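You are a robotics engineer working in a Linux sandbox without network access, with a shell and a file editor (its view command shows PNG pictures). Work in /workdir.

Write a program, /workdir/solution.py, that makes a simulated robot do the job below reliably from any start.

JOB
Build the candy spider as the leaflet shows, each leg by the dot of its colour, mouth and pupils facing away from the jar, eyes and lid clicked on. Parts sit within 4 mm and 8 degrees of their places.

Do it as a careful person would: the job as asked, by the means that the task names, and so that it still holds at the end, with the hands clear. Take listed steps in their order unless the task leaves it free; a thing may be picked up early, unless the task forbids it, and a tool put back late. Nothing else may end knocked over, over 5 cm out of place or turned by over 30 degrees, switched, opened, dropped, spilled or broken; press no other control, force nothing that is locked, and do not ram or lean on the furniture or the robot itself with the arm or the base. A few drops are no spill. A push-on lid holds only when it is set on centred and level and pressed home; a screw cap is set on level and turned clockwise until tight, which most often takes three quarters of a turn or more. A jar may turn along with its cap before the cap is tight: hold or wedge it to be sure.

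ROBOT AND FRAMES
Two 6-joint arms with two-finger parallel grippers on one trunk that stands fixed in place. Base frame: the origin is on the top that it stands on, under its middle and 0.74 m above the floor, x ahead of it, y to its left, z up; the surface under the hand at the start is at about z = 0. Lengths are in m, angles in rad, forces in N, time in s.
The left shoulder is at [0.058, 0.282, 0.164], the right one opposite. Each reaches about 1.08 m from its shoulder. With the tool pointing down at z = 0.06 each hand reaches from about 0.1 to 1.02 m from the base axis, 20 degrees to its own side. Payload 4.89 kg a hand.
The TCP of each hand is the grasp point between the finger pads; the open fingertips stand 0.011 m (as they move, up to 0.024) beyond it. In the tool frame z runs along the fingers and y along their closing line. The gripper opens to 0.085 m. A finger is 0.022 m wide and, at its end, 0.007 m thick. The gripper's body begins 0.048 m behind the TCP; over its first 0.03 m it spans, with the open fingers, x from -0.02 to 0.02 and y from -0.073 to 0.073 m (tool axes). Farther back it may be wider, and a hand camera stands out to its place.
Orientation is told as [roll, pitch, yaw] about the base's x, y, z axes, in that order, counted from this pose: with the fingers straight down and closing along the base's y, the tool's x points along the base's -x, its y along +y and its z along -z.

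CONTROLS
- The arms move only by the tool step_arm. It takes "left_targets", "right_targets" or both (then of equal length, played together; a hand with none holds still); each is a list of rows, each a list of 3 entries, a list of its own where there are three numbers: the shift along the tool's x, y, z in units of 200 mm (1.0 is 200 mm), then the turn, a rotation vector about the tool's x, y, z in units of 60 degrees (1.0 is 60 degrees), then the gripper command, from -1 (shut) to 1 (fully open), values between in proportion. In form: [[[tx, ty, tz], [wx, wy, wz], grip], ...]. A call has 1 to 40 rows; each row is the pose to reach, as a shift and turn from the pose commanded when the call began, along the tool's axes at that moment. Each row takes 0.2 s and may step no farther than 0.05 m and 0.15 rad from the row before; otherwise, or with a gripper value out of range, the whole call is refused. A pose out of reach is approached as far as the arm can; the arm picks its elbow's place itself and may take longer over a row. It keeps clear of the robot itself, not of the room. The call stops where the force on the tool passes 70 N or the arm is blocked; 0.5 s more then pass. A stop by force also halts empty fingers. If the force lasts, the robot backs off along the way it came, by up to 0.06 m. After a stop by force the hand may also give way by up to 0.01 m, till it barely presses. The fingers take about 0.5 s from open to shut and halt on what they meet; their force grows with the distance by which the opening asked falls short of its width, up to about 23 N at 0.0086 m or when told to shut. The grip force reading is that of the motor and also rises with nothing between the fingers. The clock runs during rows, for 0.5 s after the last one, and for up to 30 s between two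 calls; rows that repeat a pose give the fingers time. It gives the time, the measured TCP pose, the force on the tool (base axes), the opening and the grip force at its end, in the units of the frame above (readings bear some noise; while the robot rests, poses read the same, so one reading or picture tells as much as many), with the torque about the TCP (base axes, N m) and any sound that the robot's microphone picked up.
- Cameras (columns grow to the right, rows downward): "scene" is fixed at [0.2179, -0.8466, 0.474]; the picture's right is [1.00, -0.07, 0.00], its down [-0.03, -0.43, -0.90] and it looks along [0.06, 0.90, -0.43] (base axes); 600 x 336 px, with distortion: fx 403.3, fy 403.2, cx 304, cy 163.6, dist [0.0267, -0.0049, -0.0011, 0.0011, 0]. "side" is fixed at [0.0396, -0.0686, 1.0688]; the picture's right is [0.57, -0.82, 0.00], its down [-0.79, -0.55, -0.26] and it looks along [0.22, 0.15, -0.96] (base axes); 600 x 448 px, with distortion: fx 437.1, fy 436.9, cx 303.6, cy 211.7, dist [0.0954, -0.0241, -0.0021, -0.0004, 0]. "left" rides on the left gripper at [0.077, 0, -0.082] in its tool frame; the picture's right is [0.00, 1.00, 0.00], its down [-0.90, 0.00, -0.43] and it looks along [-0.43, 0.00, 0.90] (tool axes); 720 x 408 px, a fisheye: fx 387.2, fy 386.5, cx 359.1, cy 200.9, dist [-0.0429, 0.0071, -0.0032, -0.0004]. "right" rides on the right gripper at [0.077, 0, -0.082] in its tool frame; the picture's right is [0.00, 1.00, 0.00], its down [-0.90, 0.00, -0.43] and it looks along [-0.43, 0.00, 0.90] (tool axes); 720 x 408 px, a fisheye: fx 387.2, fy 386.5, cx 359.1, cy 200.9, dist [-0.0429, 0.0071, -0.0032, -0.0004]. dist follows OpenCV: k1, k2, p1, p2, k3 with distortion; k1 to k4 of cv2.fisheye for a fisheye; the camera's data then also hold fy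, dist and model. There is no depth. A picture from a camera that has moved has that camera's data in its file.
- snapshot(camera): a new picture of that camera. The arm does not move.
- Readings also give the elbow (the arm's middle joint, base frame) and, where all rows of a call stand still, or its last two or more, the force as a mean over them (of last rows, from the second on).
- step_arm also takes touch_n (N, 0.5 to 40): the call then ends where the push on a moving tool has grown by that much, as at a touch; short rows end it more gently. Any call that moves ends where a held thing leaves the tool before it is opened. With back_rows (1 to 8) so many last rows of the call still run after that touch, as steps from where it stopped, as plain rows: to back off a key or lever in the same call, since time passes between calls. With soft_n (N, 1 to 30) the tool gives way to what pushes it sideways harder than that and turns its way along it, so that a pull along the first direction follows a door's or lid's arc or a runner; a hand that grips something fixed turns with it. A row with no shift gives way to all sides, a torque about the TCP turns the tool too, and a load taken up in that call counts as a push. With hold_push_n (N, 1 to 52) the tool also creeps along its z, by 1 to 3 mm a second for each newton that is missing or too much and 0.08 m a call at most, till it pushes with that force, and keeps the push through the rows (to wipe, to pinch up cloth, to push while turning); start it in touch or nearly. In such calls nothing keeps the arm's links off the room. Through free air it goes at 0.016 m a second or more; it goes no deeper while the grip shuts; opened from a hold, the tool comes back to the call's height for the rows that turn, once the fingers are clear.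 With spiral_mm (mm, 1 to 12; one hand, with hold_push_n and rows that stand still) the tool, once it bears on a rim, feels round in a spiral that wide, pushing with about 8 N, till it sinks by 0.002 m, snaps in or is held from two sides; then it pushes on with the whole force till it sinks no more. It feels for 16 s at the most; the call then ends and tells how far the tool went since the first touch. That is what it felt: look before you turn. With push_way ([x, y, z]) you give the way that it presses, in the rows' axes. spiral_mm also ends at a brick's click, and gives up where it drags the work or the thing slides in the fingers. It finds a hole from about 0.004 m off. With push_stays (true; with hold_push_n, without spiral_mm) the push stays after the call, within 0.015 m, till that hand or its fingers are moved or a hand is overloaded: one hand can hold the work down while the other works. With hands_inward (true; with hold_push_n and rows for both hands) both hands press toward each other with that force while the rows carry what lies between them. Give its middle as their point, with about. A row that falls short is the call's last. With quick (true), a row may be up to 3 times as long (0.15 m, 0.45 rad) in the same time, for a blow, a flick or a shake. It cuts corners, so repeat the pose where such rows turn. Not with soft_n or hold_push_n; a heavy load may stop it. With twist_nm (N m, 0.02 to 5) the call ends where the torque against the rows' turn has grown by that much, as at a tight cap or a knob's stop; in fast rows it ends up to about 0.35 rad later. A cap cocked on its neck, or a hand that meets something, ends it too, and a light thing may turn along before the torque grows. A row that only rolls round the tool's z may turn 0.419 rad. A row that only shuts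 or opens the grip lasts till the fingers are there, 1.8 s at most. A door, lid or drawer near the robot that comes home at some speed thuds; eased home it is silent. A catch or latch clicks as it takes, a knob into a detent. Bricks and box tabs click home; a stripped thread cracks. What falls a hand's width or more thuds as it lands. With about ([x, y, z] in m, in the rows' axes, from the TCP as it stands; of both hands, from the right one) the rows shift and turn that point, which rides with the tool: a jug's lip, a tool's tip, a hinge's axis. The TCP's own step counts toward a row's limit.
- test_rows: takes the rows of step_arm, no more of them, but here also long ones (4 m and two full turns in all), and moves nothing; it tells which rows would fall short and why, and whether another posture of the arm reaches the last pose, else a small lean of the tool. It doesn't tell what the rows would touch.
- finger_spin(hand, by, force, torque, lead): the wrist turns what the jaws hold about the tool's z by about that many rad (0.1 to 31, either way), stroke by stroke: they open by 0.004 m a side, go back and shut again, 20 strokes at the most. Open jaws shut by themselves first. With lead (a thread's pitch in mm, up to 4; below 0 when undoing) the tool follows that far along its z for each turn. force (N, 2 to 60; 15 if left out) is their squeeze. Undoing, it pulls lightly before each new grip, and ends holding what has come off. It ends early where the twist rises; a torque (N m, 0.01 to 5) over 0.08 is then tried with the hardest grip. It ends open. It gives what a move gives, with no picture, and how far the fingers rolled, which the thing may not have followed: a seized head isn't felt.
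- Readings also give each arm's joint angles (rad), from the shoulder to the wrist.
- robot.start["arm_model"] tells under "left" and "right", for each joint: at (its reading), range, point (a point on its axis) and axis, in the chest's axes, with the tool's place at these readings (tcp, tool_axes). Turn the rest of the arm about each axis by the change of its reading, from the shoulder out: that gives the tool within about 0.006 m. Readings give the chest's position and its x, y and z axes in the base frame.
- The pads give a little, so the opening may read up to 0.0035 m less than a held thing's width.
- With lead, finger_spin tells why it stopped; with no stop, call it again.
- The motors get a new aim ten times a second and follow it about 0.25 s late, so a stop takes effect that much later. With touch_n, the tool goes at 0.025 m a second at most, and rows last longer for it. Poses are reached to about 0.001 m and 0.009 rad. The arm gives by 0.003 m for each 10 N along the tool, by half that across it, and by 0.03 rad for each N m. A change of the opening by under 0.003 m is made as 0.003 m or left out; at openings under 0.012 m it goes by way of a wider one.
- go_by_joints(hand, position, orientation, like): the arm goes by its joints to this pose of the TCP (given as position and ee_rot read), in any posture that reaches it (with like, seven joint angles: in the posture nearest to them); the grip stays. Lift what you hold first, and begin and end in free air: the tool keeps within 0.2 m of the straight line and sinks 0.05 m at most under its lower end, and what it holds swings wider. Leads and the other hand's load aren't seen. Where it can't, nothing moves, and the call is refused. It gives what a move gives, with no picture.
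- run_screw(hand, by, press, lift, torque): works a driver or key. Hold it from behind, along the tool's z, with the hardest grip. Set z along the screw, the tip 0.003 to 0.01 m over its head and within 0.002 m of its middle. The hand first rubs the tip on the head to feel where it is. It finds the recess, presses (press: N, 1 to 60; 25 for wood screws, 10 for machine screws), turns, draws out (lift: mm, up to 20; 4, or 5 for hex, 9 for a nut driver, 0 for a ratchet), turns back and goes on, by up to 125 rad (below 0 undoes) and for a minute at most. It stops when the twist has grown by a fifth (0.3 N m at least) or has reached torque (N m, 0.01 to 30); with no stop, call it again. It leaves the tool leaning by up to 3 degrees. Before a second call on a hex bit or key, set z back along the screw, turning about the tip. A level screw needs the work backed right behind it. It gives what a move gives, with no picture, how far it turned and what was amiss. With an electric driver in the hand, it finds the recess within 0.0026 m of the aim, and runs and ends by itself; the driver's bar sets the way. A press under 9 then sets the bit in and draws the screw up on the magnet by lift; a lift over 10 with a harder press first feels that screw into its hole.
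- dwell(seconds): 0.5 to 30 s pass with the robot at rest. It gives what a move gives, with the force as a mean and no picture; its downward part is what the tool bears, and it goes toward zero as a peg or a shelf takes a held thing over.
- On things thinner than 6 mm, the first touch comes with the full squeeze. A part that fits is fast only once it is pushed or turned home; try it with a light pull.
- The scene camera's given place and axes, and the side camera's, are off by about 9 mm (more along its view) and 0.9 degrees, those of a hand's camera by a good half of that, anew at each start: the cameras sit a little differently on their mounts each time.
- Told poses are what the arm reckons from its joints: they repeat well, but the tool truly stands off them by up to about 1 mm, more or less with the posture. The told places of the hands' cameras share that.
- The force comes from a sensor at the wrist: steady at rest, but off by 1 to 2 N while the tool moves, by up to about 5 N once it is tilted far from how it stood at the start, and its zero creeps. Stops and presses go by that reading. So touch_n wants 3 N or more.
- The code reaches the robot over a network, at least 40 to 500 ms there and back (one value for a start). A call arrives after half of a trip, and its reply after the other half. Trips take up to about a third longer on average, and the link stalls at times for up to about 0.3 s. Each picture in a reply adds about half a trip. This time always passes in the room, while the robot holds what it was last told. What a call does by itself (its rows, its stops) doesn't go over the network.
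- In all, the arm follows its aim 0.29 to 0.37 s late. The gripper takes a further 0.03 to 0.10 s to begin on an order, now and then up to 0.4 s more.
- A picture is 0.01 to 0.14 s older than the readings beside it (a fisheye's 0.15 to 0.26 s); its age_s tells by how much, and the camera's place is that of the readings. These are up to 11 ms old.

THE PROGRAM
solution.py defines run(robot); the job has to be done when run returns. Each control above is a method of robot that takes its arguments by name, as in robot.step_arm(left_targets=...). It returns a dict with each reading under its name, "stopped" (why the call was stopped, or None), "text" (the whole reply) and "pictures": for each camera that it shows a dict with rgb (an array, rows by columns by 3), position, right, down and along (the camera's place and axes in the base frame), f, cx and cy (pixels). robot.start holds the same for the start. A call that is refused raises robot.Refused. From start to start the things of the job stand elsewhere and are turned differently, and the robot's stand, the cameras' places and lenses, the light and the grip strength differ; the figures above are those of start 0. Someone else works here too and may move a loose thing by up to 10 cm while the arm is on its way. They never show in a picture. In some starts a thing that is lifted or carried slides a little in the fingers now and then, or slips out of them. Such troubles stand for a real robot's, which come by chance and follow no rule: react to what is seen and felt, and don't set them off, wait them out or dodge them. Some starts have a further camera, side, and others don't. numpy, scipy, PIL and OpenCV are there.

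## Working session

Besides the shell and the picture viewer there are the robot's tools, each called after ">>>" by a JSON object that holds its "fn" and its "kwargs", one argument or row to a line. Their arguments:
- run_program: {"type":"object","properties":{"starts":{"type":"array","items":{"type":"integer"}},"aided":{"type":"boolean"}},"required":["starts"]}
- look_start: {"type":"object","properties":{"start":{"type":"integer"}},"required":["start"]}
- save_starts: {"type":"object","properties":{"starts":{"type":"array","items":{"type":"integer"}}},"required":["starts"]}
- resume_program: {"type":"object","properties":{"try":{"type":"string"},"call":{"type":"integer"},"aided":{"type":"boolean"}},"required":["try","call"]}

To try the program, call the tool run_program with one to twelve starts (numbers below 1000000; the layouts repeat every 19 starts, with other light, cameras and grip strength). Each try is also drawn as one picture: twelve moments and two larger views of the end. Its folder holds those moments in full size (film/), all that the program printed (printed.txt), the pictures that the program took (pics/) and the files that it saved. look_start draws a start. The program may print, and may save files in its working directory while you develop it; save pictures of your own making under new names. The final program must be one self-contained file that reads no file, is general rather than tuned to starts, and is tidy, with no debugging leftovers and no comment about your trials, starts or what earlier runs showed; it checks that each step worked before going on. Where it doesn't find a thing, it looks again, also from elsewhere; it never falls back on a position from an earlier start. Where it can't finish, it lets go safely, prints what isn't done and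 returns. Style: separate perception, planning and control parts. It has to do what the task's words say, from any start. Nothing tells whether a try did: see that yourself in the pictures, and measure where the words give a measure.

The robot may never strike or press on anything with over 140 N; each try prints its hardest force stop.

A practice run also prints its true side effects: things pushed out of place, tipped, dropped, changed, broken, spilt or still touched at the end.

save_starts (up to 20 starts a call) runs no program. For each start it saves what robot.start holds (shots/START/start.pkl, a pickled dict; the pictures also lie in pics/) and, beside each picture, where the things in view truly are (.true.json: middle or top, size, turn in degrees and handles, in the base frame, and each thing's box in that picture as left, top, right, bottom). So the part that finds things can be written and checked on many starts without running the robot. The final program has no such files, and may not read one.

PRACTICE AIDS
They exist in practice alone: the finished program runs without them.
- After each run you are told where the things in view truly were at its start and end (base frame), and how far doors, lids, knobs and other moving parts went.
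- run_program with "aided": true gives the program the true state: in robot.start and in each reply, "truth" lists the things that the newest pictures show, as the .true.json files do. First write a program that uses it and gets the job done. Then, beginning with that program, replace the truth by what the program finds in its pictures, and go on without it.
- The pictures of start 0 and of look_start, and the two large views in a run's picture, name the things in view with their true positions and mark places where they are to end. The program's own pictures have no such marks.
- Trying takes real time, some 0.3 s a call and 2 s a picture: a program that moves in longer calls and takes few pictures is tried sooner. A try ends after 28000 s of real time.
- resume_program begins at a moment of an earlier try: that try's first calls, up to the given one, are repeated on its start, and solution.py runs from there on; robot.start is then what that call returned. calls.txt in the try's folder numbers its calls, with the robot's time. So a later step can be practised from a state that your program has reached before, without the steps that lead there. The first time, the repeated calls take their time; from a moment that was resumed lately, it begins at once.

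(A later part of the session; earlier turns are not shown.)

View /workdir/v/lego.png

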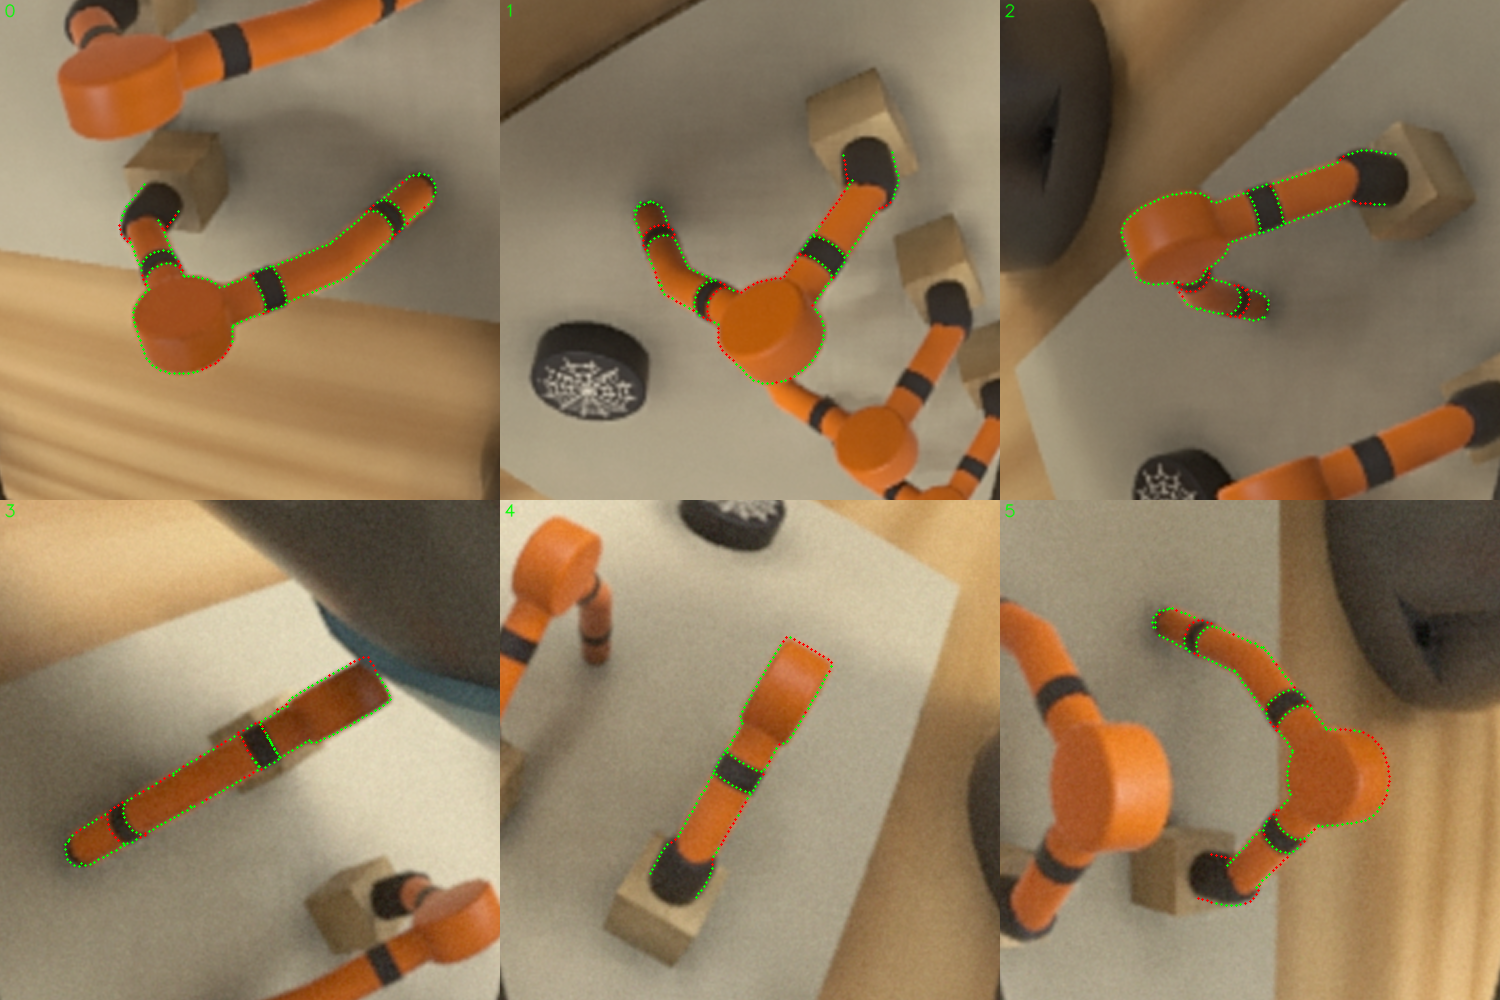

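```bash
cd /workdir && ls src dev runs | head -80 && wc -l src/* && cat src/0_*.py src/1_*.py src/2_*.py
```

```text
dev:
base.py
cal1.py
cal2.py
cal3.py
cam.py
collect.py
core.py
data.py
det.py
dims.py
dims2.py
exp_phys1.py
hook.py
kin.py
logs.py
maps.py
mounts.pkl
spider.py
sub.py
t_cal.py
t_loc.py
t_plan.py
t_plan2.py
t_room.py
t_rough.py
t_wall.py
view.py

runs:
002_start11
003_start0
004_start1
005_start1
006_start1
007_start1
008_start1
009_start1
010_start2
011_start2
012_start11
012_start14
012_start4
013_start0
013_start12
013_start13
013_start15
013_start16
013_start3
013_start5
013_start8
013_start9
014_start1
014_start3
015_start1
015_start3

src:
1_geometry.py
2_models.py
3_perception.py
4_planning.py
5_control.py
6_job.py
  103 src/1_geometry.py
  249 src/2_models.py
  544 src/3_perception.py
  361 src/4_planning.py
  148 src/5_control.py
  293 src/6_job.py
 1698 total
"""Build the candy spider: jar, lid, short legs, long legs, head and eyes, in the leaflet's order.

Perception fits solid models of the parts to the hand cameras' pictures. Planning chooses views,
grips and paths that keep clear of the scene and of the robot. Control moves the hands and fits
each part by touch, and the job checks each step before the next.
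"""
import functools
import itertools
from dataclasses import dataclass, field

import cv2
import numpy as np
from scipy.optimize import least_squares
from scipy.spatial import ConvexHull, cKDTree
from scipy.spatial.transform import Rotation

# ----------------------------------------------------------------------------------------------
# Geometry: poses are 4 x 4 matrices, in m and rad
# ----------------------------------------------------------------------------------------------

MM = 0.001
X, Y, Z = np.eye(3)
DOWN = np.diag([-1.0, 1.0, -1.0])


def norm(v):
    return np.linalg.norm(v, axis=-1)


def unit(v):
    return v / (norm(v)[..., None] + 1e-12)


def ramp(values, low, high):
    return np.clip((values - low) / (high - low), 0, 1)


def rot(vector):
    return Rotation.from_rotvec(vector).as_matrix()


def rotvec(matrix):
    return Rotation.from_matrix(matrix).as_rotvec()


def pose(axes=None, place=(0, 0, 0)):
    result = np.eye(4)
    result[:3, 3] = place
    if axes is not None:
        result[:3, :3] = axes
    return result


def inv(frame):
    return pose(frame[:3, :3].T, -frame[:3, :3].T @ frame[:3, 3])


def apply(frame, points):
    return np.asarray(points) @ frame[:3, :3].T + frame[:3, 3]


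def shifted(frame, by):
    return pose(frame[:3, :3], frame[:3, 3] + by)


def twist(values):
    return pose(rot(values[3:6]), values[:3])


def gap(a, b):
    """Distance and angle between two poses."""
    return norm(a[:3, 3] - b[:3, 3]), norm(rotvec(a[:3, :3].T @ b[:3, :3]))


def swing(a, b):
    """Rotation vector of the least turn from direction a to direction b."""
    axis = np.cross(a, b)
    return unit(axis) * np.arctan2(norm(axis), a @ b)


def heading(azimuth, tilt=np.pi / 2):
    """Direction that leans from the vertical by tilt, toward azimuth."""
    return np.array([np.cos(azimuth) * np.sin(tilt), np.sin(azimuth) * np.sin(tilt), np.cos(tilt)])


def tilt_of(frame):
    return np.arccos(np.clip(frame[2, 2], -1, 1))


def levelled(frame):
    """The upright pose nearest to frame."""
    return pose(rot(swing(frame[:3, 2], Z)) @ frame[:3, :3], frame[:3, 3])


def circle(count):
    return np.arange(count) * 2 * np.pi / count


def spread_directions(count):
    heights = 1 - (2 * np.arange(count) + 1) / count
    return heading(np.arange(count) * np.pi * (3 - np.sqrt(5)), np.arccos(heights)).T


# ----------------------------------------------------------------------------------------------
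# Models of the kit and the gripper: convex pieces of one colour each, drawn in mm
# ----------------------------------------------------------------------------------------------

DARK, PURPLE, ORANGE, WHITE, GLINT, HOLLOW, WEB, RED, GREEN, CANDY, GLASS, OTHER = range(12)
SIGHTS = spread_directions(120)
BOARD_TOP = 0.006
BODY_TOP = 0.028


def lathe(profile, at=(0, 0, 0), axis=Z, sides=24):
    """Corners of a solid of revolution, from (radius, height) pairs."""
    points = np.array([r * heading(a) + h * Z for r, h in profile for a in circle(sides)])
    return points @ rot(swing(Z, unit(np.asarray(axis, float)))).T + at


def rod(a, b, radius):
    return lathe([(radius, 0), (radius, norm(b - a))], a, b - a, 12)


def ball(at, radius):
    return spread_directions(30) * radius * 1.03 + at


def box(low, high):
    return np.array(list(itertools.product(*zip(low, high))), float)


class Model:
    """A solid made of convex pieces, given as (corners, colour)."""

    def __init__(self, pieces, is_round=False):
        self.round = is_round
        self.hulls = [ConvexHull(corners * MM) for corners, _ in pieces]
        self.corners = [hull.points[hull.vertices] for hull in self.hulls]
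        self.colours = np.array([colour for _, colour in pieces])
        planes = [np.unique(hull.equations.round(6), axis=0) for hull in self.hulls]
        self.planes = np.vstack(planes)
        self.starts = np.cumsum([0] + [len(p) for p in planes[:-1]])
        self.outline = np.vstack(self.corners)
        self.middle = (self.outline.min(0) + self.outline.max(0)) / 2
        self.radius = norm(self.outline - self.middle).max()

    def depths(self, origin, rays):
        """How far each ray runs to each piece (inf where it misses)."""
        slope = rays @ self.planes[:, :3].T + 1e-12
        reach = -(origin @ self.planes[:, :3].T + self.planes[:, 3]) / slope
        enter = np.maximum.reduceat(np.where(slope < 0, reach, -np.inf), self.starts, axis=1)
        leave = np.minimum.reduceat(np.where(slope > 0, reach, np.inf), self.starts, axis=1)
        return np.where((enter < leave) & (leave > 0), enter, np.inf)

    def scatter(self, index, count):
        """Points spread evenly over one piece, with their normals."""
        hull, random = self.hulls[index], np.random.default_rng(index)
        faces = hull.points[hull.simplices]
        areas = np.cumsum(norm(np.cross(faces[:, 1] - faces[:, 0], faces[:, 2] - faces[:, 0])))
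        chosen = np.searchsorted(areas, (np.arange(count) + 0.5) / count * areas[-1])
        mix = random.dirichlet(np.ones(3), count)
        return np.einsum('ij,ijk->ik', mix, faces[chosen]), hull.equations[chosen, :3]

    def skin(self):
        """Surface points, close enough together to stand for the solid in clearance checks."""
        points = [self.scatter(i, int(hull.area / (4 * MM) ** 2) + 1)[0] for i, hull in enumerate(self.hulls)]
        points = np.vstack(points + self.corners)
        return points[np.unique((points / (3 * MM)).round(), axis=0, return_index=True)[1]]

    def tree(self):
        return cKDTree(self.skin)

    def spots(self):
        """Sample points, their colours, and the area that each shows toward each of SIGHTS."""
        points, colours, shown = [], [], []
        for i in range(len(self.hulls)):
            count = int(np.clip(self.hulls[i].area / (7 * MM) ** 2, 14, 90))
            spots, normals = self.scatter(i, count)
            facing = ramp(SIGHTS @ normals.T, 0.2, 1) * self.hulls[i].area / count
            for row, sight in zip(facing, SIGHTS):
                depths = self.depths(spots + 0.05 * MM * normals, np.tile(sight, (count, 1)))
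                row *= np.isinf(depths[:, self.colours != GLASS].min(1))
            keep = facing.any(0)
            points.append(spots[keep])
            colours += [self.colours[i]] * keep.sum()
            shown.append(facing[:, keep])
        return np.vstack(points), np.array(colours), np.hstack(shown)


@dataclass(eq=False)
class Grip:
    """A way to hold a part: the point between the pads, the closing line, the way the fingers point."""
    point: np.ndarray
    closing: np.ndarray
    pointing: np.ndarray
    width: float
    depth: float
    cost: float = 0.0

    def tool(self):
        """The tool's pose in the part's frame."""
        axes = np.column_stack([np.cross(self.closing, self.pointing), self.closing, self.pointing])
        return pose(axes, self.point - self.pointing * (fingertip(self.width) - self.depth))


@dataclass
class Cue:
    """How a part shows from afar: as a round patch of a colour, at some height."""
    colour: int
    height: float
    radius: float


@dataclass(eq=False)
class Kind:
    """A sort of part. Its z is up and its x to the front (or outward) as it sits in the spider.

    It goes into its seat over the length stroke, with a force of push at the most.
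    """
    name: str
    model: Model
    cue: Cue
    grips: list = field(default_factory=list)
    lies_on: np.ndarray = field(default_factory=lambda: spread_directions(80))
    stands: bool = True
    wobble: float = 0.06
    stroke: float = 0.0
    push: float = 7.0
    clicks: bool = False


def fingertip(opening):
    """How far the fingertips stand beyond the TCP."""
    return np.interp(opening, [0.022, 0.04, 0.06, 0.085], [0.024, 0.0225, 0.019, 0.011])


@functools.lru_cache(None)
def gripper_boxes(opening_mm):
    """Low and high corners of boxes that hold the gripper, in the tool frame."""
    tip, half = fingertip(opening_mm * MM) / MM, opening_mm / 2
    boxes = [[(-20, -43, -100), (20, 43, -48)], [(-38, -38, -160), (38, 38, -100)],
             [(-55, -20, -120), (-30, 20, -83)], [(63, -15, -115), (100, 15, -86)]]
    for x, near, far, back, front in ((11, half, half + 7.5, 40, 4), (8, half, half + 7.5, 40, 0),
                                      (8, half, half + 13.5, 40, 6), (16, half - 2, half + 34, 65, 40),
                                      (18, 0, max(half + 34, 66), 105, 62)):
        boxes += [[(-x, near, tip - back), (x, far, tip - front)], [(-x, -far, tip - back), (x, -near, tip - front)]]
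    return np.array(boxes) * MM


@functools.lru_cache(None)
def gripper_model(opening_mm, fingers_only=False):
    return Model([(box(low / MM, high / MM), OTHER) for low, high in gripper_boxes(opening_mm)[4 * fingers_only:]])


def grips_about(point, closing, best, width, depths, pitches, cost=0.0):
    """Grips along one closing line, with the fingers pointing along best or pitched away from it."""
    return [Grip(np.array(point) * MM, closing, rot(closing * pitch) @ best, width * MM, depth * MM,
                 cost + abs(pitch) + 0.15 * rank)
            for pitch in pitches for rank, depth in enumerate(depths)]


def waist_grips(height, width, depths):
    """Grips across the waist of a round part, from every side."""
    return [grip for azimuth in circle(24) for grip in grips_about(
        (0, 0, height), heading(azimuth), -Z, width, depths, np.radians(np.arange(-165, 181, 15)))]


def make_leg(name, colour, knee, bend, foot):
    joints = [np.array([u, 0.0, z]) for u, z in ((0, 12.8), knee, bend, foot)]
    pieces = [(box((-3.7, -3.7, -15), (3.7, 3.7, 0)), DARK),
              (lathe([(6.15, 0), (6.15, 12), (4.6, 17), (1.8, 19.2)], sides=16), DARK),
              (lathe([(10.1, -5.75), (10.7, -5.1), (10.7, 5.1), (10.1, 5.75)], joints[1], Y), colour),
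              (ball(joints[2], 4.7), colour), (ball(joints[3], 4.6), colour)]
    grips = []
    for side in (Y, -Y):
        grips += grips_about(joints[1], side, -Z, 12, [13], np.radians([0, -15, 15, -30, 30]))
    for a, b in zip(joints, joints[1:]):
        pieces += [(rod(a, a + 0.47 * (b - a), 4.7), colour), (rod(a + 0.59 * (b - a), b, 4.7), colour),
                   (rod(a + 0.47 * (b - a), a + 0.59 * (b - a), 4.9), DARK)]
    for a, b, share in ((*joints[2:], 0.45), (*joints[1:3], 0.7), (*joints[:2], 0.4)):
        across = np.cross(unit(b - a), Y)
        for closing, side in itertools.product((across, -across), (Y, -Y)):
            grips += grips_about(a + share * (b - a), closing, side, 9.6, [2], np.radians([-55, -45, 45, 55]), 1.0)
    return Kind(name, Model(pieces), Cue(colour, 0.012, 0.011), grips, np.array([Y, -Y]), stands=False, stroke=0.015, push=3.5)


def make_head():
    skull = [(12, 0), (16.8, 4), (20.5, 9), (23.3, 15), (24, 21), (23.4, 27), (20.7, 33), (15.4, 38), (9, 41.5)]
    pieces = [(lathe(skull, sides=32), PURPLE), (box((-4.8, -4.8, -15), (4.8, 4.8, 0)), DARK)]
    for side in (-1, 1):
        pieces += [(lathe([(5.25, 34), (5.25, 44.4)], (3, 12.7 * side, 0), sides=16), DARK),
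                   (lathe([(2.8, 44.4), (2.8, 51.3), (2, 52.4)], (3, 12.7 * side, 0), sides=12), DARK)]
    for azimuth, height in ((0, 18.1), (-0.57, 20.7), (0.57, 20.7)):
        pieces.append((lathe([(2.8, 23.3), (2.8, 24.2)], Z * height, heading(azimuth), 8), RED))
    return Kind('head', Model(pieces), Cue(PURPLE, 0.03, 0.024), waist_grips(21, 48, [13, 8]), wobble=0.5, stroke=0.015)


def make_eye():
    globe = [(6, 0), (9.2, 3.2), (10.9, 7.5), (11.1, 11), (10.5, 14.5), (9, 18), (5.6, 20.7), (0, 22)]
    pieces = [(np.minimum(lathe(globe), (9.3, 99, 99)), WHITE),
              (lathe([(6.5, 9.2), (3.9, 10.85), (0, 11.2)], Z * 11.5, X, 16), DARK),
              (lathe([(1.5, 10.5), (1.5, 11.25)], (0, -1.9, 13.4), X, 10), GLINT),
              (lathe([(3.9, -0.1), (3.9, 1)], sides=16), HOLLOW)]
    return Kind('eye', Model(pieces), Cue(WHITE, 0.015, 0.011), waist_grips(11, 22, [6.5, 3]), wobble=0.5, stroke=0.008, clicks=True)


def make_jar():
    globe = [(19.4, 19.5), (25.4, 26), (28.3, 34), (29.1, 43), (28.3, 52), (24.7, 60), (20, 66)]
    pieces = [(lathe([(19.4, 0), (19.4, 22)], sides=32), CANDY), (lathe([(21, 64), (19.1, 69), (19.1, 76)], sides=32), GLASS),
              (lathe(globe, sides=32), CANDY)]
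    return Kind('jar', Model(pieces, True), Cue(GREEN, 0.04, 0.027), waist_grips(44, 58, [12, 7]), stroke=0.016)


def make_lid():
    pieces = [(lathe([(22.7, 0), (22.7, 14.3), (22, 15)], sides=32), DARK), (lathe([(18.5, 14), (18.5, 15.1)]), WEB)]
    return Kind('lid', Model(pieces, True), Cue(DARK, 0.012, 0.023), waist_grips(8, 46, [5]), stroke=0.009, clicks=True)


LEG_PLACES = [(np.radians(angle), ORANGE if abs(abs(angle) - 90) < 30 else PURPLE)
              for angle in (-73, -107, 73, 107, 39, -39, 141, -141)]


def make_body():
    pieces = [(lathe([(radius, -22), (radius, 0)], (x, 0, 0), sides=48), DARK)
              for x, radius in ((0, 50.7), (78, 39.7), (-62, 26.7))]
    pieces += [(lathe([(3.5, -1), (3.5, 0.1)], 25.5 * heading(azimuth), sides=16), colour)
               for azimuth, colour in LEG_PLACES]
    return Kind('body', Model(pieces), Cue(DARK, BODY_TOP, 0.06))


LEG_STANDS = [pose(rot(Z * np.sign(y) * np.pi / 2), np.array([x, y, 26]) * MM) for y in (-184, 184) for x in (-90, -30, 30, 90)]


def make_fixtures():
    """The stands and the leaflet, about the middle of the leg stands on the table's top."""
    stands = [box((-10, -10, -20), (10, 10, 0)) + stand[:3, 3] / MM for stand in LEG_STANDS]
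    stands += [box((-68, 343, 6), (-44, 367, 26))]
    stands += [lathe([(6.5, 6), (6.5, 22), (3, 30)], (x, 355, 0), sides=12) for x in (17, 72)]
    leaflet = np.array([(x, y, z) for x, z in ((190, 0), (384, 268), (400, 0)) for y in (-260, 290)], float)
    return [Model([(corners, OTHER)]) for corners in stands], Model([(leaflet, OTHER)])


BODY, JAR, LID, HEAD, EYE = make_body(), make_jar(), make_lid(), make_head(), make_eye()
LEGS = {ORANGE: make_leg('orange leg', ORANGE, (29.3, 47.2), (57.5, 18.5), (71.2, -15.7)),
        PURPLE: make_leg('purple leg', PURPLE, (37.2, 60), (73.6, 22.9), (91, -15.7))}
GLOBE = Model([(spread_directions(150) * 11.6, WHITE)])
STANDS, LEAFLET = make_fixtures()

cat: 'src/0_*.py': No such file or directory
```

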